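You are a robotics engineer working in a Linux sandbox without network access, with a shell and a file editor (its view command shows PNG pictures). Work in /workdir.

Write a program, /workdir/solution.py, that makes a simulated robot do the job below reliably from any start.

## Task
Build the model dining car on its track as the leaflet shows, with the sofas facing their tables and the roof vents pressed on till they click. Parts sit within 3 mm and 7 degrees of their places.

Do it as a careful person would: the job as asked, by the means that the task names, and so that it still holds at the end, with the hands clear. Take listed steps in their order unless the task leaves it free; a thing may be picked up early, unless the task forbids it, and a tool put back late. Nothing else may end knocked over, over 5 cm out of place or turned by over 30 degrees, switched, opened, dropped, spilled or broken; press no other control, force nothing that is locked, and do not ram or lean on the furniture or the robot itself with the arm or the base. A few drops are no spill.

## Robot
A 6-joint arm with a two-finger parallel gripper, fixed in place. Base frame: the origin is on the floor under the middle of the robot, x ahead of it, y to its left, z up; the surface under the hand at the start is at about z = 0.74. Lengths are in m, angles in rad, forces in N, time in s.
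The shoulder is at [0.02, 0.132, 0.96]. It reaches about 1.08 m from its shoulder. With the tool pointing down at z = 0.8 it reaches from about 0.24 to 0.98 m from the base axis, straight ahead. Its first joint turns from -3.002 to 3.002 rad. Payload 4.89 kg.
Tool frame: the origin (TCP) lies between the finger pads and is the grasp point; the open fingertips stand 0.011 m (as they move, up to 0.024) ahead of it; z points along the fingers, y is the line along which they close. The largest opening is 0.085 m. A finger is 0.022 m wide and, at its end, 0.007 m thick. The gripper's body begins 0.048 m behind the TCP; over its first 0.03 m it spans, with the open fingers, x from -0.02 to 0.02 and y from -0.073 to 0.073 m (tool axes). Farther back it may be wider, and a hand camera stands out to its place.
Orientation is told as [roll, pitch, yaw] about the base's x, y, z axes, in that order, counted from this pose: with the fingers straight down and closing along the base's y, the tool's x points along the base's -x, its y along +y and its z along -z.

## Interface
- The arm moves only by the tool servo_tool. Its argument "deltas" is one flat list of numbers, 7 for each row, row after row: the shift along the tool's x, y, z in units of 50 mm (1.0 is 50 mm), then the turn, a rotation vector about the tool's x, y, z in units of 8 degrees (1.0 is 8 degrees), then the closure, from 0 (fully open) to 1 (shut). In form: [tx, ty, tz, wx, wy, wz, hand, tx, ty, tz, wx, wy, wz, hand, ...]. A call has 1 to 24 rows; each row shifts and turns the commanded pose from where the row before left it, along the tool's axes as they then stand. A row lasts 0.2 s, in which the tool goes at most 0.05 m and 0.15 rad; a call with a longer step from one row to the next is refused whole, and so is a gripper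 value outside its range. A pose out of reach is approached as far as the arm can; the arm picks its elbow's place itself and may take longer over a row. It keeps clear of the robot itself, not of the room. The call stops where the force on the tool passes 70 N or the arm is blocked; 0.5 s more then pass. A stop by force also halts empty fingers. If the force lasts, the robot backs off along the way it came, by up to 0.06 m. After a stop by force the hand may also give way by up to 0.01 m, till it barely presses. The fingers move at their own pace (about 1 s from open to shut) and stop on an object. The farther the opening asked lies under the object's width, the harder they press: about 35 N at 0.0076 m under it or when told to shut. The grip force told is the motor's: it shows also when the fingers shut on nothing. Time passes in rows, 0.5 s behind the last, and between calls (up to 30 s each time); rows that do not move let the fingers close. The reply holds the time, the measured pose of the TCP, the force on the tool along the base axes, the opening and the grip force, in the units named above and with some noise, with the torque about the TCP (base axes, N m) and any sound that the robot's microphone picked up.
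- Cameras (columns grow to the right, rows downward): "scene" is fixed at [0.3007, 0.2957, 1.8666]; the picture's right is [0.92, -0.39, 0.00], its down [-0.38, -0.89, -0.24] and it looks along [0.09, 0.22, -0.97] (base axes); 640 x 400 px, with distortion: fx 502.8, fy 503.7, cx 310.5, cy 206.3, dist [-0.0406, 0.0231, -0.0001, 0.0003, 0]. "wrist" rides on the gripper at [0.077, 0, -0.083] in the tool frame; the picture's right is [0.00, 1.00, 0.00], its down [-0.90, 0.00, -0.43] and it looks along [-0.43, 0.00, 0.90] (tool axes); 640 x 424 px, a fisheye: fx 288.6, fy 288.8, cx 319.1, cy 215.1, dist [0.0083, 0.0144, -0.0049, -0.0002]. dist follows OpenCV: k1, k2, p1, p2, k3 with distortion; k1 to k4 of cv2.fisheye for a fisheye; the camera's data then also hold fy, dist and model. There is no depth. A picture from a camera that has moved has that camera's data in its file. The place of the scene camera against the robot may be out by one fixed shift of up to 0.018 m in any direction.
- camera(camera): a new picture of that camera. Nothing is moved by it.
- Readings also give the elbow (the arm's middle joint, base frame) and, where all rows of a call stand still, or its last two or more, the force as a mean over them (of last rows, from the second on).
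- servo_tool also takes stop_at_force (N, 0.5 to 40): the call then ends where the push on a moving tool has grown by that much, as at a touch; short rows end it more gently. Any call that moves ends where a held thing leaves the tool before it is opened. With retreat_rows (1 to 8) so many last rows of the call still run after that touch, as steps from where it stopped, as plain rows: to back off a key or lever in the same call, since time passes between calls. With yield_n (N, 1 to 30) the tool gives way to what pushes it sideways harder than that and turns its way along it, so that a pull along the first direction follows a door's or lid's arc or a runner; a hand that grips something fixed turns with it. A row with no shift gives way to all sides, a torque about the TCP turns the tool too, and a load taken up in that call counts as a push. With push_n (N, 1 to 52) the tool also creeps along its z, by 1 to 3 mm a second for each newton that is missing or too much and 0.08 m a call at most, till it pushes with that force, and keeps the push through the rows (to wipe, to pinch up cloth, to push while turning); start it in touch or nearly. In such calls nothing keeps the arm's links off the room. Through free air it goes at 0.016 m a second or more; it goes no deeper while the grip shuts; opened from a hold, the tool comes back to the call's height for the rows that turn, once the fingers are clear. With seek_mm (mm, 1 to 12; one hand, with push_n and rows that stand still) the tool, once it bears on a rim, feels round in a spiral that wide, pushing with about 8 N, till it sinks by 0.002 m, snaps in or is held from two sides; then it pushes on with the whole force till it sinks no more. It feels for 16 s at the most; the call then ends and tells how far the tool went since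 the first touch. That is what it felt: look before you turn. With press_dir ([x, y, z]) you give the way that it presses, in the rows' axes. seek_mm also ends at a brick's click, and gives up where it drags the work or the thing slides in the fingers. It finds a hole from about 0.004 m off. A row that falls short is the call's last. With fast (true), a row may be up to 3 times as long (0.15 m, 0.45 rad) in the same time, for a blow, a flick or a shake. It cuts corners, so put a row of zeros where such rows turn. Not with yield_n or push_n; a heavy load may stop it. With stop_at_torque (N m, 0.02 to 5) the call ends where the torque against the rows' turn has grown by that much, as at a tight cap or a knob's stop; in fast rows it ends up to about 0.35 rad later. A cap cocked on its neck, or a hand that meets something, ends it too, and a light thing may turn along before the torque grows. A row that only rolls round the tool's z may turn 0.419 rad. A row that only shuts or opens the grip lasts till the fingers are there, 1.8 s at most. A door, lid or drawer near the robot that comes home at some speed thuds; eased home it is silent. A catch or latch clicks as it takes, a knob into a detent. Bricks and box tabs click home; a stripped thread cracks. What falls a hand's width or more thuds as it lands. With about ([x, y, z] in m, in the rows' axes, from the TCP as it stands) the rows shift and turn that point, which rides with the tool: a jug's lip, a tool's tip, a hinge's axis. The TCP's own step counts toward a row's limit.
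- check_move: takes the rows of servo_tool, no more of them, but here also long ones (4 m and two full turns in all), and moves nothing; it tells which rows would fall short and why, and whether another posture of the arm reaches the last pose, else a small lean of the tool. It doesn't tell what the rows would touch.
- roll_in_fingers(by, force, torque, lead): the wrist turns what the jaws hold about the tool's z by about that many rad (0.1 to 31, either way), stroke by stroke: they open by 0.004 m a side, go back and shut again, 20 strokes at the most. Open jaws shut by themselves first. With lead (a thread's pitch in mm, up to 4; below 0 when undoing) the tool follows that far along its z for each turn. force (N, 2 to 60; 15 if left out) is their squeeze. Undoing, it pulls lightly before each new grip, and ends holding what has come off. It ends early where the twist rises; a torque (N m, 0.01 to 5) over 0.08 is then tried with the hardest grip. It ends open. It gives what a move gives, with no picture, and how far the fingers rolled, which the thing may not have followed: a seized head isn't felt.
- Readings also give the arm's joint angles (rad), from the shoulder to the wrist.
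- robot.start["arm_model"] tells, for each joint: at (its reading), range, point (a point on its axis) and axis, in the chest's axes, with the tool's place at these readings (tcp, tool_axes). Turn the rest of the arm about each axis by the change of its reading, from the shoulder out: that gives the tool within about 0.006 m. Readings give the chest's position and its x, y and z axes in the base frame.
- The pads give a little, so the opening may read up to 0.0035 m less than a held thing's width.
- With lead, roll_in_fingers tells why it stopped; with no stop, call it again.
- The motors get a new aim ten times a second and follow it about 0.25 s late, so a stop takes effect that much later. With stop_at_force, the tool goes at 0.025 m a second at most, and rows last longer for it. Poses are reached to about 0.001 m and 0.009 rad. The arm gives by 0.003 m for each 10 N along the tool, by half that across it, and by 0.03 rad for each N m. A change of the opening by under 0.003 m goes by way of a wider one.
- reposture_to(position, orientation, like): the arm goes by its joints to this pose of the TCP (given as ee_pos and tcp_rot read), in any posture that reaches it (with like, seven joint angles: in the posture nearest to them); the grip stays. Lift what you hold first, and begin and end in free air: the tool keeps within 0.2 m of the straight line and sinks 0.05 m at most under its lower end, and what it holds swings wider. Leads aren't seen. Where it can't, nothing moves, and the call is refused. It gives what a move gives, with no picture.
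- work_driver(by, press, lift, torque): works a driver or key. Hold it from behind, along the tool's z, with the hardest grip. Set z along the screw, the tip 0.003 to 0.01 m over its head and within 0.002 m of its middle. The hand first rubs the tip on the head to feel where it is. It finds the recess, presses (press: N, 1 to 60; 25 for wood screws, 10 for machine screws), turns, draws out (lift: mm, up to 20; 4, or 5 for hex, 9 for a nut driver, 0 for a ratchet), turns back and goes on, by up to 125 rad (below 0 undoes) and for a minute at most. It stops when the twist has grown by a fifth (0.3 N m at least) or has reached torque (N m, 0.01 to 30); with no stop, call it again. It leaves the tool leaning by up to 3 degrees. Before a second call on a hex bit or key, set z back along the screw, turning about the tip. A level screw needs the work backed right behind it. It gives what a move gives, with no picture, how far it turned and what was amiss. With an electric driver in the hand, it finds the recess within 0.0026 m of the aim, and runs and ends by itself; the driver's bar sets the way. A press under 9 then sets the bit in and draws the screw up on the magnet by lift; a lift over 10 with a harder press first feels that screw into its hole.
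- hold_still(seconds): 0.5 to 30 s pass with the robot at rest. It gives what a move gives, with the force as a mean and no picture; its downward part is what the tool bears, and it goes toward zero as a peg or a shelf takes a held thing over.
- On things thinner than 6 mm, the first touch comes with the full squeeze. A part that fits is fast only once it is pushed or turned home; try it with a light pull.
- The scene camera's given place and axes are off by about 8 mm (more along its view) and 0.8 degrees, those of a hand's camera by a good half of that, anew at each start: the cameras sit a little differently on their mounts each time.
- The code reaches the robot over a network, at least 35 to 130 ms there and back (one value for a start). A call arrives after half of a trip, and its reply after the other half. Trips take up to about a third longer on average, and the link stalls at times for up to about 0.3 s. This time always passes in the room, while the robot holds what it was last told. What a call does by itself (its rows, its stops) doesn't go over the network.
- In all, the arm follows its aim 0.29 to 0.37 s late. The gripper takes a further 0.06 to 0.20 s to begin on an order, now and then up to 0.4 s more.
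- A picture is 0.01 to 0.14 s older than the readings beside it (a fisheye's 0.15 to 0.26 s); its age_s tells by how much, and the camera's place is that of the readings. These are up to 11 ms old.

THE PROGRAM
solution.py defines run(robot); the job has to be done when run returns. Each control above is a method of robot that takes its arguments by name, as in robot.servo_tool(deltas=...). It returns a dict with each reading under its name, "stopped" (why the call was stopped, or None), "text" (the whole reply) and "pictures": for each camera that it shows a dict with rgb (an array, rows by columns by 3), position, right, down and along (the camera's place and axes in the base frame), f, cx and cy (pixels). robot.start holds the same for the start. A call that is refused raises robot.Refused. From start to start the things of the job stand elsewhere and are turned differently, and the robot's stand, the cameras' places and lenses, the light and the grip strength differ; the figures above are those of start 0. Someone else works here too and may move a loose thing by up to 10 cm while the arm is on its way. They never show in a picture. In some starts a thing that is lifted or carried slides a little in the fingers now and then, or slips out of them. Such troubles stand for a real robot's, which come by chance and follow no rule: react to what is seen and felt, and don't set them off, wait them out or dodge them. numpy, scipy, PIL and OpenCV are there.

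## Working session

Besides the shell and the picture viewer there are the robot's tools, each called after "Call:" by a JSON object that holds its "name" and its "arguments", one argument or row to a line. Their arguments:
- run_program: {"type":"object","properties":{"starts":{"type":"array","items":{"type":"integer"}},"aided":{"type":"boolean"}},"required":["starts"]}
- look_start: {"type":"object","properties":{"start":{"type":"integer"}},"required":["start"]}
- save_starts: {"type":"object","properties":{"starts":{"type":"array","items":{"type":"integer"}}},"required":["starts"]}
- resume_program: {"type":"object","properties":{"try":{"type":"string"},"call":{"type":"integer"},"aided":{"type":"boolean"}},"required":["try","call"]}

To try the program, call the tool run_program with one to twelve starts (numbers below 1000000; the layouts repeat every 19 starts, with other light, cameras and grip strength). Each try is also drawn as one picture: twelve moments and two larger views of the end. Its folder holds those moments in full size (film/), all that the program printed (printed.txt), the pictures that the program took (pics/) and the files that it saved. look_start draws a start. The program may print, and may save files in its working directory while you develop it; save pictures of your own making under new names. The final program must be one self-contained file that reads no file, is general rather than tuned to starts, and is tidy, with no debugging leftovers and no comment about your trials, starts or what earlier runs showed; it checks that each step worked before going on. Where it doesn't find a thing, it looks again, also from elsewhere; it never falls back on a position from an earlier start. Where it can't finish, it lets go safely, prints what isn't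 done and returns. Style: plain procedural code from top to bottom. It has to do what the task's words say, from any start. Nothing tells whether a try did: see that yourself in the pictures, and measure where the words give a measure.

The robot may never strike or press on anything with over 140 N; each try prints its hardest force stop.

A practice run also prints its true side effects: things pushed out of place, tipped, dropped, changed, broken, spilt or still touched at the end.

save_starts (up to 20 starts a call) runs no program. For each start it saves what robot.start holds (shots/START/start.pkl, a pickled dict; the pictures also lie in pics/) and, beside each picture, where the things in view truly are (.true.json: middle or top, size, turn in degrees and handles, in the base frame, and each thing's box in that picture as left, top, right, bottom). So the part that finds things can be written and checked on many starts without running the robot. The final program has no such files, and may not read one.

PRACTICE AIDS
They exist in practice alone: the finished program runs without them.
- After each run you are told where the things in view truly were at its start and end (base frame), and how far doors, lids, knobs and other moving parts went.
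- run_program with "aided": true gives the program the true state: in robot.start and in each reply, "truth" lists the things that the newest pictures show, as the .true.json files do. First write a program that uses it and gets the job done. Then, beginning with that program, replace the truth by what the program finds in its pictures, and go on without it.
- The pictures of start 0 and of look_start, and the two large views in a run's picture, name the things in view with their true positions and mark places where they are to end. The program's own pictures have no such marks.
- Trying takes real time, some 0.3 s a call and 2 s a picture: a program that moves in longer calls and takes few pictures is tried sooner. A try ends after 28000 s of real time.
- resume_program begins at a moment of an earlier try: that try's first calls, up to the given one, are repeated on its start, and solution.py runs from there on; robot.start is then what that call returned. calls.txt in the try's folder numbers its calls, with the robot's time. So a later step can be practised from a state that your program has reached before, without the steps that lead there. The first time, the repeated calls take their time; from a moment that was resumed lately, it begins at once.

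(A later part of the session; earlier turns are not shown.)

```bash
cd /workdir/dev/src; cat e_grasp.py
```

```text
# ---------------------------------------------------------------- choosing a grip

# The ways to pinch a part: along which of its axes, the width there and the middle of that width.
PINCHES = dict(bogie=[(1, 46, 0), (0, 66, 0)], floor=[(1, 58, 0), (0, 6, ROD_X), (0, 6, -ROD_X)],
               counter=[(1, 36, 0), (0, 22, 0), (2, 38.5, 19.2)], table=[(1, 36, 0), (0, 24, 0), (2, 21.3, 10.6)],
               sofa=[(1, 36, 0), (0, 18, 0), (2, 29, 14.4)], end=[(1, 58, 0), (0, 29, -2), (2, 50, 25)],
               wall=[(1, 4, 0)], roof=[(1, 58, 0)], vent=[(1, 17, 0)])
# To be fitted into the car, a part is pinched across from above: the heights over its foot
# that the fingertips may then have, and how far off its middle they may be.
TIP_HEIGHTS = dict(bogie=(9, 14), floor=(2,), counter=(6, 14), table=(7, 14), sofa=(3, 8), end=(30, 38),
                   wall=(31,), roof=(2,), vent=(2.5,))
SHIFTS = dict(floor=(0, 20, -20, 40, -40), roof=(0, 20, -20, 40, -40), wall=(0, 28, -28, 56, -56), vent=(0,))


def twins_of(kind, pose):
    """The poses in which the part looks just the same."""
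    turns = dict(sofa=1, end=1, vent=12).get(kind, 2)
    return [pose @ at(yaw=2 * np.pi * k / turns) for k in range(turns)]


def grip_of(pose, tool, width, cost, rest=None, way=None, spares=(11, 7)):
    """A grip on a part that lies in this pose, with the tool's pose on the part and the width pinched.

    The fingers come in at the first pose of way, wider by one of the spares, and go along it as they shut.
    A grip with a rest only serves to lay the part down elsewhere, that way up.
    """
    return dict(pose=pose, tool=tool, width=width, cost=cost, rest=rest, way=way or [tool], spares=spares)


def fitting_grips(cell, thing, seat):
    """The grips in which the part can go straight into its seat."""
    kind, track, width = thing['kind'], cell['track']['pose'], PINCHES[thing['kind']][0][1]
    outward = apply(inverse(track), seat[:3, 3])[0] * track[:3, 0]
    grips = []
    for pose, side, (i, height), (j, shift) in product(
            twins_of(kind, thing['pose']), (0, np.pi), enumerate(TIP_HEIGHTS[kind]),
            enumerate(SHIFTS.get(kind, (0, 5, -5)))):
        tool = tool_pose((shift, 0, height + finger_reach(width)), side)
        if pose[2, 2] > 0.88 and reachable(cell, seat @ tool):
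            camera_inside = (seat @ tool)[:3, 0] @ outward < -20
            grips.append(grip_of(pose, tool, width, 2 * i + 3 * j + 3 * camera_inside))
    return grips


def resting_pose(kind, pose, axis):
    """How to lay down a part that is pinched along this axis: upright if it can be, else on a side or its back."""
    up = pose[2, :3] * (np.arange(3) != axis)
    side = abs(up[:2]).argmax() if axis == 2 else 1 - axis
    turn = np.zeros(3)
    if kind == 'roof' and up[2] < 0:
        turn = np.array([np.pi, 0, 0])
    elif axis == 2 or up[2] < -0.35:
        turn = np.cross(np.copysign(np.eye(3)[side], up[side]), (0, 0, np.pi / 2))
    corners = apply(rigid(turn=turn), SHAPES[kind]['corners'])
    return rigid(-np.append((corners.min(0) + corners.max(0))[:2] / 2, corners[:, 2].min()), turn)


def shifting_grips(thing):
    """The grips, with slanted fingers too, in which the part can be laid down elsewhere and set upright."""
    kind, grips = thing['kind'], []
    cloud = SHAPES[kind]['cloud']
    skews = (0, 0.22, -0.22, 0.44, -0.44) if SHAPES[kind]['radius'] < 50 else (0,)
    upright_vent = kind == 'vent' and abs(thing['pose'][2, 2]) > 0.99
    for pose, (axis, width, middle) in product(twins_of(kind, thing['pose'])[:6 if upright_vent else 1], PINCHES[kind]):
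        if abs(pose[2, axis]) > 0.45:
            continue
        rest, across = resting_pose(kind, pose, axis), np.eye(3)[axis]
        up = pose[2, :3] * (1 - across) / np.linalg.norm(pose[2, :3] * (1 - across))
        level = np.eye(4)
        level[:3, :3] = np.c_[np.cross(across, up), across, up]
        points = apply(inverse(level), cloud)
        level = level @ at(points[:, 0].mean(), middle, points[:, 2].min())
        for side, tilt in product((0, np.pi), np.arange(-1.05, 0.6, 0.2625)):
            slant = tool_pose((0, 0, 0), side, tilt)
            if not -1.1 < yaw_and_tilt(rest @ level @ slant)[1] < 0.6:
                continue
            for height, shift in product((2, 6, 12, 20, 30, 55), (0, 4, -4, 9, -9, 20, -20, 40, -40)):
                tips = level @ at(x=shift, z=height + 11 * abs(np.sin(tilt))) @ slant
                x, y, z = apply(inverse(tips), cloud).T
                pressed = (abs(x) < 11) & (z < 0) & (z > -36) & (abs(abs(y) - width / 2) < 1.5)
                tool = tips @ at(z=-finger_reach(width))
                depth = min(-z[pressed & (y * s > 0)].min(initial=0) for s in BOTH)
                if depth > 3 and lowest_of(hand_solids(width)[:2], rest @ tool) > 1.5:
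                    lever = np.linalg.norm(apply(pose, cloud[pressed].mean(0))[:2] - apply(pose, cloud.mean(0))[:2])
                    cost = 4 * abs(tilt) + max(14 - depth, 0) / 1.5 + np.sqrt(lever) + 40 / pressed.sum()
                    grips += [grip_of(pose, tool, width, cost + 8 * (axis == 2) + 20 * abs(skew), rest,
                                      [skewed(pose, tool, skew)], np.array([11, 7]) + 30 * abs(skew))
                              for skew in skews]
    return grips


def skewed(pose, tool, skew):
    """The tool's pose on the part, turned about the plumb line; the fingers then turn the part as they shut."""
    tips = apply(tool, (0, 0, 15))
    return rigid(tips, skew * pose[2, :3]) @ at(*-tips) @ tool


def face_up(wall_pose):
    return max(twins_of('wall', wall_pose), key=lambda pose: pose[2, 1])


def flat_grips(wall_pose):
    """The grips across a fallen wall, or across one of its rails, in which it can be laid over an edge of the rack."""
    pose, grips = face_up(wall_pose), []
    for (width, middle, shifts), side, way, depth in product(
            ((49.6, 24.8, (0, 28, 56, 84, 112)), (20, 10, (0, 58, 86)), (7, 46, (0, 58, 86))), (0, np.pi), BOTH, (4, -0.8)):
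        face = rigid((0, -2.1, middle), (-np.pi / 2, 0, 0))
        grips += [grip_of(pose, face @ tool_pose((way * shift, 0, finger_reach(width) - depth), side), width,
                          shift / 12 - width / 8 - depth, np.eye(4)) for shift in shifts]
    return grips if pose[2, 1] > 0.8 else []


def scooping_grips(wall_pose):
    """The grips for a fallen wall with room under its top edge: the fingers raise that edge as they shut.

    Those near its ends only serve to stand it in the rack again.
    """
    pose, edge = face_up(wall_pose), np.array([0, -2.1, 49.6])
    raised = rigid(turn=(min(np.arcsin(pose[2, 2].clip(-1, 1)) - np.pi / 4, 0), 0, 0))
    grips = []
    for side, shift in product((0, np.pi), range(-112, 113, 28)):
        tool = tool_pose((shift, 0, 36.6 + finger_reach(4)), side)
        way = [at(*edge - apply(raised, edge)) @ raised @ at(y=8.4) @ tool, raised @ tool]
        cost, rest = (-30, None) if abs(shift) < 60 else (0, np.eye(4))
        grips.append(grip_of(pose, tool, 4, cost + abs(shift) / 6, rest, way, (23,)))
    return grips if pose[2, 2] > -0.1 and abs(pose[2, 0]) < 0.3 else []


def turning_grips(roof_pose):
    """The slanted grips near the ends of a roof that lies on its back, in which it can be turned over."""
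    tool = rigid((0, 0, 14.75), (np.pi, 0, 0)) @ tool_pose((95, 0, 12.5), 0, -1.05) @ at(z=-finger_reach(58))
    return [dict(grip_of(pose, tool, 58, -20, np.eye(4)), turning=True)
            for pose in twins_of('roof', roof_pose) if pose[2, 2] < -0.9]


def lowest_of(solids, pose):
    return apply(pose, np.vstack([part['corners'] for part in solids]))[:, 2].min()


def room_for(cell, tool, gap, points):
    """How far the hand stays from the points as it comes in to this pose; 0 if it can't come there."""
    hand, back = hand_solids(gap), tool @ at(z=-45)
    if lowest_of(hand, tool) < cell['table'] + 1.5 or not all(
            reachable(cell, pose) for pose in (tool, back, at(z=60) @ tool)):
        return 0.0
    room = 30.0
    for pose in (tool, tool @ at(z=-22), back, at(z=25) @ back):
        if room > 1.5:
            room = min(room, distance_to(hand, pose, points))
    return room


def best_grip(cell, grips):
    """The best of the grips that is in reach, has room and has not just failed, with the opening to come in with."""
    points, best = obstacle_points(cell), None
    grips = [grip for grip in grips if not any(
        max(offset(grip['pose'] @ grip['way'][0], tool, 30)) < 4 for tool in cell['failed grips'])]
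    for grip in grips:
        grip['cost'] += abs(last_joint(grip['pose'] @ grip['way'][0]))
    for grip in sorted(grips, key=lambda grip: grip['cost']):
        for spare in grip['spares']:
            if best and grip['cost'] > best['cost']:
                return best
            opening = min(grip['width'] + spare, 85)
            room = room_for(cell, grip['pose'] @ grip['way'][0], opening, points)
            cost = grip['cost'] + 2 * max(5 - room, 0)
            if room > 1.5 and (not best or cost < best['cost']):
                best = dict(grip, cost=cost, opening=opening)
    return best


def under_car(cell, thing):
    """Whether some of the part lies under the car's floor, or nearly."""
    points = apply(thing['pose'], SHAPES[thing['kind']]['cloud'])
    return any((abs(apply(inverse(floor['pose']), points) - (0, 0, -30)) < (158, 34, 37)).all(1).any()
               for floor in things_of(cell, 'floor', True))


def choose_grip(cell, thing, seat):
    """A grip that takes the part straight to its seat, else one to lay it down better with, else None."""
    if grip := best_grip(cell, fitting_grips(cell, thing, seat)):
        return grip
    if thing['kind'] == 'wall':
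        may_rise = thing['pose'][2, 2] > 0.7 or not under_car(cell, thing)
        return best_grip(cell, flat_grips(thing['pose']) + scooping_grips(thing['pose']) * bool(may_rise))
    return best_grip(cell, shifting_grips(thing) + turning_grips(thing['pose']) * (thing['kind'] == 'roof'))


# ---------------------------------------------------------------- taking a part and laying it down

def look_at(cell, thing):
    """Look closely at a loose thing; returns it as it now stands, or None if it isn't about there."""
    pose, kind = thing['pose'], thing['kind']
    picture = look_from(cell, views_of(pose[:3, 3], 100 + 0.7 * SHAPES[kind]['radius'],
                                       heading(pose[:3, 3]) + np.array([0, 0.7, -0.7, 1.4, -1.4])))
    if picture is None:
        return None
    if stands_loose(cell, thing):
        thing.update(identify(cell, picture, kind, *pose[:2, 3]) or {})
    else:
        thing['pose'] = refit(cell, picture, thing)[0]
    update_things(cell, picture)
    return nearest_of(cell, kind, pose)


def find_part(cell, kind, seat):
    """A loose part of this kind, measured from near by; one that has just been lost comes first."""
    last_pose, cell['lost'] = cell['lost'], None
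    if last_pose is not None and (thing := locate(cell, kind, last_pose)):
        return thing
    search_table(cell, {kind: 1} if kind in NEEDED else {})
    if thing := nearest_of(cell, kind, seat, np.inf):
        if found := look_at(cell, thing):
            return found
        raise Mishap('it is not where it was')
    for x, y in STATIONS:
        if thing := locate(cell, kind, cell['track']['pose'] @ at(x, y)):
            return thing
    raise Unfinished(f'no {kind} was found')


def pick_up(cell, thing, grip):
    """Go over the part, measure it once more, and take it with this grip."""
    thing['pose'], width = grip['pose'], grip['width']
    cloud = apply(inverse(grip['tool']), SHAPES[thing['kind']]['cloud'])
    back = at(z=cloud[np.hypot(cloud[:, 0], cloud[:, 1]) < 45, 2].min() - 8 - finger_reach(width))
    set_opening(cell, grip['opening'])
    travel(cell, thing['pose'] @ grip['way'][0] @ back)
    picture = photograph(cell)
    loose = stands_loose(cell, thing)
    pose, quality = fit_edges(cell, [picture], thing, LEVEL, (6, 3, 1.5)) if loose else refit(cell, picture, thing)
    if quality > 0.35 and colour_share(cell, picture, thing)[1] > 0.3:
        thing['pose'], way = pose, [pose @ tool for tool in grip['way']]
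        move_to(cell, way[0] @ back)
        if move_to(cell, way[0], step=4, stop_at_force=5):
            settle(cell, way[0], 0.9)
            cell['closure'] = 1.0
            for tool in way[1:]:
                move_to(cell, tool, step=12)
            set_opening(cell, 0)
            if (0.9 if grip['rest'] is None else 0.3) * width - 1 < cell['gap'] < width + grip['spares'][-1] - 4:
                # Shutting squares the part between the pads; what is left of the miss stays.
                miss = inverse(cell['tool']) @ way[-1]
                thing['in hand'] = rigid(miss[:3, 3] * (1, 0, 1), turn_of(miss) * (0, 1, 0)) @ inverse(grip['tool'])
                thing.update(grip=grip, gap=cell['gap'])
                cell['held'] = thing
                return
            set_opening(cell, grip['opening'])
        cell['failed grips'].append(way[0])
        move_to(cell, cell['aim'] @ back, step=10)
    lose(cell, thing)
    raise Mishap('it could not be taken')


def let_go(cell):
    """Open the fingers a little and draw them back clear of the part."""
    held, cell['held'] = cell['held'], None
    set_opening(cell, held['grip']['width'] + 9)
    move_to(cell, cell['aim'] @ at(z=-55), step=10)


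def table_places(cell):
    """Poses in which the held part can lie on the table: first those near by, well in reach and with much room."""
    held, edges, tree = cell['held'], cell['table edges'], cKDTree(obstacle_points(cell)[:, :2])
    rest = np.eye(4) if held['grip']['rest'] is None else held['grip']['rest']
    cloud = SHAPES[held['kind']]['cloud']
    spots = apply(cell['track']['pose'], np.mgrid[-500:500:20, -200:300:20, :1].reshape(3, -1).T)
    costs = np.linalg.norm(spots - held['pose'][:3, 3], axis=1) + 3 * (abs(np.hypot(*spots[:, :2].T) - 630) - 170).clip(0)
    options = []
    for yaw in heading(cell['track']['pose'][:3, 0]) + np.arange(12) * np.pi / 6:
        outlines = spots[:, None, :2] + apply(at(yaw=yaw) @ rest, cloud[::len(cloud) // 40 + 1])[:, :2]
        on_table = (outlines @ edges[:, :2].T + edges[:, 2] < 0).all((1, 2))
        room = tree.query(outlines, distance_upper_bound=60)[0].min(1).clip(0, 60)
        turn = np.linalg.norm(turn_of(inverse(at(yaw=yaw) @ rest) @ held['pose']))
        options += [(costs[i] - 8 * room[i] + 20 * turn, at(*spots[i], yaw) @ rest)
                    for i in np.flatnonzero(on_table & (room > 8))]
    return [pose for _, pose in sorted(options, key=lambda option: option[0])]


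def rack_places(cell):
    """Poses for the held wall: upright in a slot of the rack, or flat on it with its top edge standing out."""
    held, rack_pose = cell['held'], things_of(cell, 'empty_rack', True)[0]['pose']
    if held['grip']['width'] < 5:
        poses = [pose for side in BOTH for pose in twins_of('wall', rack_pose @ at(0, RACK_Y * side, RACK_Z))]
    else:
        edges = [(x, 42 * side, np.pi * (side > 0)) for x in (0, 70, -70) for side in BOTH]
        edges += [(140 * side, 0, side * np.pi / 2) for side in BOTH]
        ledges = [rack_pose @ at(x, y, RACK_TOP, yaw) @ rigid((0, 34.6, 2.1), (np.pi / 2, 0, 0)) for x, y, yaw in edges]
        poses = [pose for pose in ledges if best_grip(cell, [grip for grip in scooping_grips(pose) if grip['rest'] is None])]
    others = [thing for thing in cell['things'] if thing is not held and thing['kind'] != 'empty_rack']
    points = obstacle_points(dict(cell, things=others))
    return sorted((pose for pose in poses if distance_to(SHAPES['wall']['solids'], pose, points) > 3),
                  key=lambda pose: apart(pose, held['pose']))


def way_down(held, place):
    """The tool's poses that lay the held part in this place.

    A roof that is being turned over is stood on its far end, and swivels between the pads as the hand sinks.
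    """
    if not held['grip'].get('turning'):
        return [place @ inverse(held['in hand'])]
    return [place @ tool_pose((255 * np.cos(a) - 160 + 25 * a, 0, 235 * np.sin(a) + 4), np.pi, 0.3 + 0.56 * a)
            @ at(z=-finger_reach(58)) for a in np.linspace(1.15, 0, 46)]


def set_down(cell):
    """Lay the held part on a free place of the table, or a wall on the rack."""
    held, points = cell['held'], obstacle_points(cell)
    places, room, lift = (rack_places(cell), 1.5, 6) if held['kind'] == 'wall' else (table_places(cell), 8, 0)
    for place in places:
        way = way_down(held, place)
        if held['kind'] == 'roof' and place[2, 2] < 0 and not best_grip(cell, turning_grips(place)):
            continue
        if all(room_for(cell, at(z=lift) @ tool, held['grip']['width'] + 9, points) > room for tool in way[::9]):
            travel(cell, at(z=20) @ way[0])
            follow(cell, [at(z=20) @ tool for tool in way], rest=0, stop_at_force=15)
            move_up(cell, -26, step=1.5, stop_at_force=3)
            let_go(cell)
            lose(cell, held)
            cell['lost'] = place
            return
    raise Mishap('there is no room to lay it down')


def ways_out(cell, thing, others):
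    """Level shifts of the part: first those that give it room without pushing it into the other things."""
    cloud = apply(thing['pose'], SHAPES[thing['kind']]['cloud'])
    cloud, edges = cloud[::len(cloud) // 150 + 1], cell['table edges']
    others = others[others[:, 2] > cloud[:, 2].min() + 2]
    in_plan, in_space, options = cKDTree(others[:, :2]), cKDTree(others), []
    for angle in np.arange(24) * np.pi / 12:
        brushed = 0.0
        for length in range(10, 90, 10):
            shift = length * np.array([np.cos(angle), np.sin(angle), 0])
            brushed += (in_space.query(cloud + shift)[0] < 4).mean()
            cramped = (50 - in_plan.query((cloud + shift)[:, :2])[0].clip(0, 50)).mean()
            outside = ((cloud + shift)[:, :2] @ edges[:, :2].T + edges[:, 2]).max().clip(0)
            far = max(np.hypot(*(cloud.mean(0) + shift)[:2]) - 800, 0)
            options.append((cramped + 100 * brushed + outside + far / 5 + abs(length - 30) / 10, shift))
    return [shift for _, shift in sorted(options, key=lambda option: option[0])]


def draw_out(cell):
    """Slide the part that has just been taken out from under the car: lifted there, it would tip the car over."""
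    held, others = cell['held'], obstacle_points(cell)
    if not under_car(cell, held):
        return
    for shift in ways_out(cell, held, others):
        hands = [at(*share * shift + (0, 0, 3)) @ cell['aim'] for share in (0.5, 1)]
        if (np.linalg.norm(shift) < 55 and not under_car(cell, dict(held, pose=at(*0.7 * shift) @ held['pose']))
                and all(distance_to(hand_solids(cell['gap']), hand, others) > 1 for hand in hands)):
            move_to(cell, hands[-1], step=3, stop_at_force=5)
            break
    if under_car(cell, held):
        cell['failed grips'].append(cell['aim'])
        let_go(cell)
        lose(cell, held)
        raise Mishap('it is still under the car')


def drag_clear(cell, thing):
    """Press the shut fingers on a part that offers no grip, and drag it to where it has more room."""
    lose(cell, thing)
    others, cloud = obstacle_points(cell), apply(thing['pose'], SHAPES[thing['kind']]['cloud'])
    shift, middle, options = ways_out(cell, thing, others)[0], cloud.mean(0), []
    for spot, yaw, tilt in product(cloud[::len(cloud) // 25 + 1], np.arange(12) * np.pi / 6, (0, 0.3, -0.3, -0.6)):
        top = cloud[np.hypot(*(cloud - spot)[:, :2].T) < 12, 2].max() + 11 * abs(np.sin(tilt))
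        tool = tool_pose((*spot[:2], top), yaw, tilt) @ at(z=-finger_reach(0))
        options.append((np.hypot(*(spot - middle)[:2]) + 30 * abs(tilt) + abs(last_joint(tool)), tool))
    for _, tool in sorted(options, key=lambda option: option[0]):
        if all(room_for(cell, at(*share * shift) @ tool, 0, others) > 3 for share in (0, 0.5, 1)):
            set_opening(cell, 0)
            travel(cell, tool @ at(z=-15))
            move_to(cell, tool @ at(z=6), step=2, stop_at_force=3)
            follow(cell, line(cell['aim'], at(*shift) @ cell['aim'], 3), push_n=4, stop_at_force=15)
            move_to(cell, cell['tool'] @ at(z=-45), step=10)
            cell['lost'] = at(*shift) @ thing['pose']
            return
    raise Mishap('there is no way to get at it')
```

```bash
cd /workdir/dev/src; cat f_build.py y_main.py z_debug.py
```

```text
# ---------------------------------------------------------------- setting a part in its place

# The leaflet's steps: each part with its place on the track (x, y, height over the table, yaw).
STEPS = [
    ('bogie', (PIN_X, 0, 21, 0)), ('bogie', (-PIN_X, 0, 21, 0)),
    ('floor', (0, 0, 43, 0)),
    ('counter', (0, 0, 53, 0)), ('table', (72, 0, 53, 0)), ('table', (-72, 0, 53, 0)),
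    ('sofa', (46, 0, 53, 0)), ('sofa', (98, 0, 53, np.pi)),
    ('sofa', (-46, 0, 53, np.pi)), ('sofa', (-98, 0, 53, 0)),
    ('end', (ROD_X, 0, 53, np.pi)), ('end', (-ROD_X, 0, 53, 0)),
    ('wall', (0, SLOT_Y, 53, 0)), ('wall', (0, -SLOT_Y, 53, 0)),
    ('roof', (0, 0, 103, 0)),
    ('vent', (ROD_X, 0, 118, 0)), ('vent', (-ROD_X, 0, 118, 0))]

# The height over its seat at which a part first meets its guides, and how far out these are.
GUIDES = dict(bogie=(8, 15), floor=(8.5, 112), counter=(5.2, 15), table=(5.2, 15), sofa=(5.2, 15),
              end=(73.2, 15), wall=(50, 131), roof=(23.2, 137), vent=(8.2, 0))


def between(right, left, z):
    return at(*(right[:2] + left[:2]) / 2, z, heading(right - left))


def seat_of(cell, kind, place):
    """Where the part goes, reckoned from the parts that carry it as they were last seen."""
    x, y, z, yaw = place
    if kind == 'bogie':
        return cell['track']['pose'] @ at(*place)
    if kind == 'floor':
        return between(*(bogie['pose'][:3, 3] for bogie in things_of(cell, 'bogie', True)), cell['table'] + z)
    if kind == 'wall':
        right, left = (end['pose'] for end in things_of(cell, 'end', True))
        return between(apply(right, (SLOT_X, -y, 0)), apply(left, (SLOT_X, y, 0)), cell['table'] + z)
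    return things_of(cell, 'floor', True)[0]['pose'] @ at(x, y, z - 43, yaw)


def in_seat(thing, seat):
    span = GUIDES[thing['kind']][1]
    return thing['pose'][2, 2] > 0.996 and any(
        max(offset(pose, seat, span)) < 2.3 for pose in twins_of(thing['kind'], thing['pose']))


def measure_car(cell, picture):
    """Measure anew the parts of the car that carry others: they shift a little within their play."""
    for kind in ('bogie', 'floor', 'end'):
        for thing in things_of(cell, kind, True):
            if apart(thing['pose'], picture['tool']) < SHAPES[kind]['radius'] + 95:
                pose, quality = refit(cell, picture, thing)
                if quality > 0.6:
                    thing['pose'] = pose


def measure_ends(cell):
    """Look down on each end of the car, to see where the slots for the walls are."""
    for end in things_of(cell, 'end', True):
        if picture := look_from(cell, [end['pose'] @ tool_pose((0, 0, 115), yaw) for yaw in (np.pi, 0)]):
            measure_car(cell, picture)


def measure_in_hand(cell, picture):
    """See how the held part sits in the fingers; it may have slid down on the way."""
    held, tool = cell['held'], picture['tool']
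    fits = []
    for slide in (0,) if held['kind'] == 'wall' else (0, 2, 4, 6, 9, 12):
        held['pose'] = tool @ at(z=slide) @ held['in hand']
        spread = (0.3, 0.2, 1, 0.001, 0.01, 0.002) if slide else (0.3, 0.2, 0.05, 0.001, 0.002, 0.002)
        held['pose'], quality = fit_edges(cell, [picture], held, spread, (3, 2, 1.5), tool)
        fits.append((quality + 4 * colour_overlap(cell, picture, held) + 0.2 * (slide == 0), quality, held['pose']))
    _, quality, held['pose'] = max(fits, key=lambda fit: fit[0])
    if quality < 0.2:
        raise Mishap('it sits askew in the fingers')
    held['in hand'] = inverse(tool) @ held['pose']


def level_wall(cell, seat, top):
    """Bear the held wall on both ends, just inside their slots: that levels it and tells how low it hangs."""
    held = cell['held']
    inward = (things_of(cell, 'floor', True)[0]['pose'][:2, 3] - seat[:2, 3]) / 4
    move_to(cell, at(*inward, top + 10) @ seat @ inverse(held['in hand']), step=5)
    if move_up(cell, -18, step=1, stop_at_force=2.5):
        raise Mishap('it did not come to bear on the ends')
    held['in hand'] = inverse(cell['tool']) @ at(z=seat[2, 3] + top - held['pose'][2, 3]) @ held['pose']
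    move_up(cell, 4)


def lower(cell, seat, entry):
    """Let the held part down by feel; returns how high over its seat it came to bear."""
    held, stops = cell['held'], 0
    follow(cell, [cell['aim']], rest=4)
    free, free_moment = cell['force'], cell['moment']
    height = held['pose'][2, 3] - seat[2, 3]
    while height > -4:
        entering = height > entry - 4.5
        drop, step = (height + 5, 0.8) if height < 13 else (4, 1) if entering else (min(height - 9, 20), 3)
        stops += not move_up(cell, -drop, step, rest=5, stop_at_force=3)
        height, push = held['pose'][2, 3] - seat[2, 3], cell['force'] - free
        # A wall that catches at one end would only pivot in the fingers, under very little force.
        twist = abs((cell['moment'] - free_moment) @ seat[:3, 1])
        caught = held['kind'] == 'wall' and entering and 0.13 * push[2] + twist > 0.12
        if caught or stops > 2 or stops and (height < 0.8 or height > entry - 1.5):
            break
        if np.linalg.norm(push[:2]) > 1:
            move_to(cell, at(*0.2 * push[:2]) @ cell['aim'])
    return height


def clicked(cell):
    return 'snap' in cell['sounds'] or 'click' in cell['sounds']


def press_home(cell):
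    """Press the held vent down on its rod till it clicks."""
    for force in (6, 12, 18):
        if not clicked(cell):
            follow(cell, [cell['aim']], rest=9, push_n=force)
            cell['aim'] = cell['tool']
    return clicked(cell)


def insert(cell, kind, place):
    """Carry the held part to its place and set it in, trying a little aside where it catches."""
    held, (entry, span) = cell['held'], GUIDES[kind]
    travel(cell, at(z=entry + 12) @ seat_of(cell, kind, place) @ inverse(held['in hand']))
    for x, y in ((0, 0), (0, 0), (0.8, 0), (-0.8, 0), (0, 0.7), (0, -0.7), (1.5, 0), (-1.5, 0)):
        picture = photograph(cell)
        measure_in_hand(cell, picture)
        measure_car(cell, picture)
        seat = seat_of(cell, kind, place) @ at(x, y)
        if kind == 'wall':
            level_wall(cell, seat, entry)
        hover = at(z=entry + (2 if kind == 'wall' else 4)) @ seat @ inverse(held['in hand'])
        move_to(cell, hover, step=5)
        settle(cell, hover, 0.75 + span / 300, span)
        cell['sounds'] = ''
        height = lower(cell, seat, entry)
        if press_home(cell) if kind == 'vent' and height < entry - 2 else height < 3.3:
            return
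        move_up(cell, entry + 13 - (held['pose'][2, 3] - seat[2, 3]), step=5)
    raise Mishap('it would not go in')


def sits_well(cell, thing, place):
    """Check in a picture that the part that has just been let go sits in its place."""
    picture = photograph(cell)
    measure_car(cell, picture)
    thing['pose'] = seat = seat_of(cell, thing['kind'], place)
    thing['pose'], quality = refit(cell, picture, thing)
    return quality > 0.5 and colour_share(cell, picture, thing)[1] > 0.25 and in_seat(thing, seat)


def try_part(cell, kind, place):
    """One try at a step; returns the part once it is seen in its seat, or None if it was only laid down better."""
    if cell['held']:
        set_down(cell)
    if kind == 'wall':
        measure_ends(cell)
    seat = seat_of(cell, kind, place)
    thing = find_part(cell, kind, seat)
    if in_seat(thing, seat):
        return thing
    grip = choose_grip(cell, thing, seat)
    if not grip:
        drag_clear(cell, thing)
        return None
    pick_up(cell, thing, grip)
    draw_out(cell)
    if grip['rest'] is not None:
        set_down(cell)
        return None
    insert(cell, kind, place)
    let_go(cell)
    if kind == 'vent' or sits_well(cell, thing, place):
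        return thing
    lose(cell, thing)
    raise Mishap('it does not seem to sit right')


def install(cell, kind, place):
    cell['failed grips'] = []
    for cell['tries'] in range(14):
        try:
            if thing := try_part(cell, kind, place):
                thing.update(pose=seat_of(cell, kind, place), placed=True)
                return
        except (Mishap, cell['robot'].Refused) as trouble:
            print(f'The {kind}: {trouble}.')
    raise Unfinished(f'the {kind} could not be put in its place')


# ---------------------------------------------------------------- the job

def survey(cell):
    """Find the track, calibrate the camera on it, and find the parts."""
    cell['track'] = find_track(cell)
    calibrate(cell)
    cell['things'] = [cell['track']]
    search_table(cell, NEEDED)
    cell['table edges'] = ConvexHull(obstacle_points(cell)[1:, :2]).equations
    if not things_of(cell, 'rack'):
        raise Mishap('the rack with the walls was not found')
    stand = things_of(cell, 'rack')[0]
    stand = look_at(cell, stand) or stand
    cell['things'] += [dict(stand, kind='wall', pose=stand['pose'] @ at(0, RACK_Y * side, RACK_Z)) for side in BOTH]
    stand.update(kind='empty_rack', placed=True)


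def prepare(cell):
    for _ in range(3):
        try:
            return survey(cell)
        except (Mishap, cell['robot'].Refused) as trouble:
            print(f'While looking round: {trouble}.')
    raise Unfinished('the table could not be surveyed')


def clear_away(cell):
    """Lay down what the hand still holds, and lift the hand clear."""
    for _ in range(2):
        try:
            if cell['held']:
                set_down(cell)
            move_up(cell, max(cell['table'] + 260 - cell['tool'][2, 3], 0), step=25)
            return
        except (Mishap, cell['robot'].Refused) as trouble:
            print(f'While clearing away: {trouble}.')


def run(robot):
    cell = {'robot': robot, 'things': [], 'held': None, 'lost': None, 'closure': 0.0, 'sounds': '', 'table': 740.0,
            'table tone': np.array([-0.2, -0.35, 4.4]), 'camera fix': np.eye(4), 'reading offset': np.zeros(3)}
    note_reading(cell, robot.start)
    cell['mount'] = inverse(cell['tool']) @ given_pose(robot.start['pictures']['wrist'])
    done = 0
    try:
        prepare(cell)
        for kind, place in STEPS:
            install(cell, kind, place)
            done += 1
        print('The dining car is built.')
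    except Unfinished as trouble:
        print(f'Not finished: {trouble}. Not in place:', ', '.join(kind for kind, _ in STEPS[done:]))
    clear_away(cell)



# ================= dev hooks (not in the final program)
import pickle as _pk, time as _tm, traceback as _tb
np.set_printoptions(precision=2, suppress=True, linewidth=220)
_D = dict(n=0, calls=0, t0=_tm.time(), truth=None, cell=None, clock=0, step=-1)
_NAME = dict(floor='carriage floor', sofa='model sofa', table='model table', counter='model counter', end='carriage end', wall='window wall', roof='carriage roof', vent='roof vent')
def _xya(p): return np.array([p[0, 3], p[1, 3], p[2, 3], np.degrees(heading(p[:3, 0]))])
def _v6(p): return np.r_[p[:3, 3], turn_of(p) * 1000]
_F = open('log.txt', 'w')
def LOG(*a): print('[%d %.0fs]' % (_D['calls'], _D['clock']), *a, flush=True, file=_F)
def _state(cell): return {k: v for k, v in cell.items() if k != 'robot'}
def REPORT(cell):
    LOG('fix', _v6(cell['camera fix']), cell['reading offset'], cell['mount'][:3, 3], 'table %.2f' % cell['table'], 'real %.0f' % (_tm.time() - _D['t0']))
    for t in sorted(cell['things'], key=lambda t: t['kind']): print('   ', t['kind'], _xya(t['pose']), '%.2f' % t.get('score', 0), t['placed'], file=_F)
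class _Robot:
    def __init__(s, r): s.r = r; s.start = r.start; s.Refused = r.Refused
    def __getattr__(s, n):
        f = getattr(s.r, n)
        def g(**k):
            try: q = f(**k)
            except s.Refused as e:
                LOG('REFUSED', e); _D['calls'] += 1; raise
            _D['calls'] += 1; _D['clock'] = q.get('clock', _D['clock'])
            if q.get('truth'): _D['truth'] = q['truth']
            if n != 'camera':
                if q.get('stopped') and (_D.get('seat') is None or 'as was asked' not in q['stopped']): LOG('STOPPED', q['stopped'], q['wrist_force'])
                if q.get('heard'): LOG('SOUND', q.get('heard'))
            return q
        return g
_note = note_reading
def note_reading(cell, reply): _D['cell'] = cell; _note(cell, reply)
_prep = prepare_picture
def prepare_picture(cell, shot):
    _D['n'] += 1; s = dict(shot); s['rgb'] = cv2.imencode('.png', shot['rgb'])[1]
    _pk.dump(dict(shot=s, cell=_state(cell), truth=_D['truth'], calls=_D['calls']), open('p%03d.pkl' % _D['n'], 'wb'))
    return _prep(cell, shot)
_upd = update_things
def update_things(cell, picture):
    b = {id(t): t for t in cell['things']}; t0 = _tm.time(); _upd(cell, picture); a = {id(t): t for t in cell['things']}
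    f = lambda t: '%s(%.0f,%.0f,%.0f|%.2f)' % (t['kind'], *_xya(t['pose'])[[0, 1, 3]], t.get('score', 0))
    LOG('p%03d' % _D['n'], _xya(cell['tool']).round(), '%.1fs' % (_tm.time() - t0), *['+' + f(t) for i, t in a.items() if i not in b], *['-' + f(t) for i, t in b.items() if i not in a])
_run = run
RESUME = None
DROPS = None
def run(robot):
    robot = _Robot(robot)
    _D['rng'] = np.random.default_rng(int(robot.start['pictures']['wrist']['rgb'].sum()) if 'wrist' in (robot.start.get('pictures') or {}) else 1)
    _D['drops'] = list(DROPS(_D['rng'])) if DROPS else []
    if _D['drops']: LOG('test drops at steps', _D['drops'])
    try:
        if RESUME is None: return _run(robot)
        import base64, zlib
        d = _pk.loads(zlib.decompress(base64.b64decode(RESUME))); cell = d['cell']; cell['robot'] = robot; _D.update(cell=cell, calls=d['calls'], n=d['n'])
        try:
            for kind, place in STEPS[_done(cell):]: install(cell, kind, place)
            print('The dining car is built.')
        except Unfinished as e: print('Not finished', e)
        clear_away(cell)
    except Exception: LOG('CRASH', _tb.format_exc()); raise
    finally: REPORT(_D['cell'])
def _done(c): return sum(t['placed'] and t['kind'] in GUIDES for t in c['things'])
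def _wrap(name, before=None, after=None):
    f = globals()[name]
    def g(cell, *a, **k):
        b = before(cell, *a) if before else None
        r = f(cell, *a, **k)
        if after: after(cell, r, b, *a)
        return r
    globals()[name] = g
def _near(t):
    return min([x for x in _D['truth'] or [] if x['name'] == _NAME.get(t['kind'], t['kind'])], key=lambda x: np.linalg.norm(np.array(x['centre']) * 1000 - t['pose'][:3, 3]), default=None)
def _truth(t):
    x = _near(t)
    if not x: return ''
    k = SHAPES[t['kind']]['corners']; mid = apply(t['pose'], (k.min(0) + k.max(0)) / 2)
    return 'TRUE d %s yaw %s tilt %s' % ((np.array(x['centre']) * 1000 - mid).round(1), x['yaw'], x['tilt'])
def _tilt(p): return 'tilt %.0f' % np.degrees(np.arccos(np.clip(p[2, 2], -1, 1)))
def _bi(c, k, p):
    i = _D['step'] = _done(c); LOG('===== step', i, k, p, 'real %.0f' % (_tm.time() - _D['t0']))
    _pk.dump(dict(cell=_state(c), calls=_D['calls'], n=_D['n']), open('s%02d.pkl' % i, 'wb'))
_wrap('install', _bi)
_try = try_part
def try_part(cell, kind, place):
    _D['seat'] = None; _D['all'] = False; _D['tries'] = _D.get('tries', 0) + 1
    _pk.dump(dict(cell=_state(cell), calls=_D['calls'], n=_D['n']), open('t%02d.pkl' % _D['tries'], 'wb'))
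    try: return _try(cell, kind, place)
    except Mishap as e: LOG('MISHAP', kind, e, '(next t%02d)' % (_D['tries'] + 1), 'tool', _xya(cell['tool']), 'line', [f.name for f in _tb.extract_tb(e.__traceback__)][2:]); raise
_wrap('prepare', None, lambda c, r, b: REPORT(c))
_wrap('find_part', None, lambda c, t, b, *a: LOG('found', t['kind'], _xya(t['pose']), _tilt(t['pose']), _truth(t)))
_wrap('locate', lambda c, *a: (_tm.time(), _D['n']), lambda c, t, b, k, p: LOG('LOCATE p%03d-%03d %.0fs' % (b[1] + 1, _D['n'], _tm.time() - b[0]), _xya(p), '->', (_xya(t['pose']), _tilt(t['pose']), t['score'], _truth(t)) if t else None))
_wrap('best_grip', lambda c, *a: _tm.time(), lambda c, r, b, g: g and not (c['held'] and c['held']['kind'] == 'wall') and LOG('grip of %d' % len(g), '%.1fs' % (_tm.time() - b), None if r is None else ('SHIFT' if r['rest'] is not None else 'SCOOP' if len(r['way']) > 1 else 'fit', np.degrees(yaw_and_tilt(r['pose'] @ r['way'][0])).round().tolist(), r['width'], r['opening'], r['tool'][:3, 3], 'cost %.1f' % r['cost'], 'stretch %.0f' % stretch(r['pose'] @ r['way'][0]))))
_wrap('set_down', lambda c: c['held'], lambda c, r, t: LOG('set down', _xya(t['pose']), _tilt(t['pose']), 'track', apply(inverse(c['track']['pose']), t['pose'][:3, 3])))
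_wrap('pick_up', None, lambda c, r, b, t, g: LOG('pick p%03d' % _D['n'], 'gap %.1f' % c['gap'], 'F', c['force'], _v6(t['in hand'] @ g['tool']), _truth(t)))
def _am(c, r, b, p):
    t = c['held']; d = _v6(t['in hand'] @ inverse(b))
    x = _near(t); k = SHAPES[t['kind']]['corners']; mid = apply(t['pose'], (k.min(0) + k.max(0)) / 2)
    LOG('in hand p%03d' % _D['n'], d, 'gap %.1f' % c['gap'], 'SLID' if abs(d[2]) > 1 else '', 'TRUE d %s tilt %s' % (p['tool'][:3, :3].T @ (np.array(x['centre']) * 1000 - mid), x['tilt']) if x else '')
_wrap('measure_in_hand', lambda c, p: c['held']['in hand'], _am)
_wrap('measure_car', lambda c, p: [(t, t['pose']) for t in c['things']], lambda c, r, b, p: LOG('car p%03d' % _D['n'], *['%s %s' % (t['kind'], _v6(inverse(q) @ t['pose'])[[0, 1, 5]]) for t, q in b if t['pose'] is not q]))
def _bw(c, seat, top): _D['seat'] = seat; return c['held']['in hand']
def _aw(c, r, b, *a): _D['seat'] = None; LOG('level wall', _v6(c['held']['in hand'] @ inverse(b)))
_wrap('level_wall', _bw, _aw)
def _bl(c, seat, e): _D['seat'] = _D['last seat'] = seat; LOG('hover', _v6(inverse(seat) @ c['held']['pose']), _truth(c['held']))
def _al(c, r, b, *a): _D['seat'] = None; LOG('lower ->', '%.2f' % r)
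_wrap('lower', _bl, _al)
_wrap('press_home', lambda c: _D.update(seat=_D['last seat']), lambda c, r, b: _al(c, r, b))
def _af(c, r, b, *a):
    s = _D.get('seat')
    if s is not None and c['held']: LOG('    ', _v6(inverse(s) @ c['held']['pose']), 'F', s[:3, :3].T @ c['force'], 'M', s[:3, :3].T @ c['moment'], '' if r else 'stop')
_wrap('follow', None, _af)
def _as(c, r, b, t, place):
    LOG('CHECK p%03d' % _D['n'], t['kind'], r, 'vs seat', _v6(inverse(seat_of(c, t['kind'], place)) @ t['pose'])[[0, 1, 5]], _truth(t))
_wrap('sits_well', None, _as)
_wrap('draw_out', lambda c: c['held']['pose'], lambda c, r, b: apart(b, c['held']['pose']) > 2 and LOG('DRAWN OUT', c['held']['pose'][:3, 3] - b[:3, 3]))
_wrap('ways_out', None, lambda c, r, b, *a: LOG('way out', r[0]))
def _ad(c, r, b, t): _D['all'] = False; LOG('DRAGGED', t['kind'], _xya(t['pose']), '->', _xya(c['lost']), '%.0fs' % (_tm.time() - b))
_wrap('drag_clear', lambda c, t: _D.update(all=True) or _tm.time(), _ad)
_wrap('follow', None, lambda c, r, b, *a: _D.get('all') and LOG('  at', _xya(c['tool']), np.degrees(yaw_and_tilt(c['tool'])).round(), 'F', c['force'], 'gap %.1f' % c['gap'], r))
_wrap('pick_up', lambda c, t, g: _D.update(all=t['kind'] == 'wall' and t['pose'][2, 2] < 0.9), lambda c, *a: _D.update(all=False))
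_insert = insert
def insert(cell, kind, place):
    if _D['step'] in _D['drops']:
        _D['drops'].remove(_D['step']); rows = int(_D['rng'].integers(5, 15))
        goal = at(z=GUIDES[kind][0] + 12) @ seat_of(cell, kind, place) @ inverse(cell['held']['in hand'])
        real = follow
        def partial(cell, poses, **k):
            globals()['follow'] = real
            real(cell, poses[:min(rows, len(poses) - 1)], rest=0)
            LOG('TEST DROP', kind, _xya(cell['held']['pose']), 'track', apply(inverse(cell['track']['pose']), cell['held']['pose'][:3, 3]))
            set_opening(cell, cell['gap'] + 12); set_opening(cell, 0); raise Mishap('test drop failed')
        globals()['follow'] = partial
        travel(cell, goal)
    return _insert(cell, kind, place)
```

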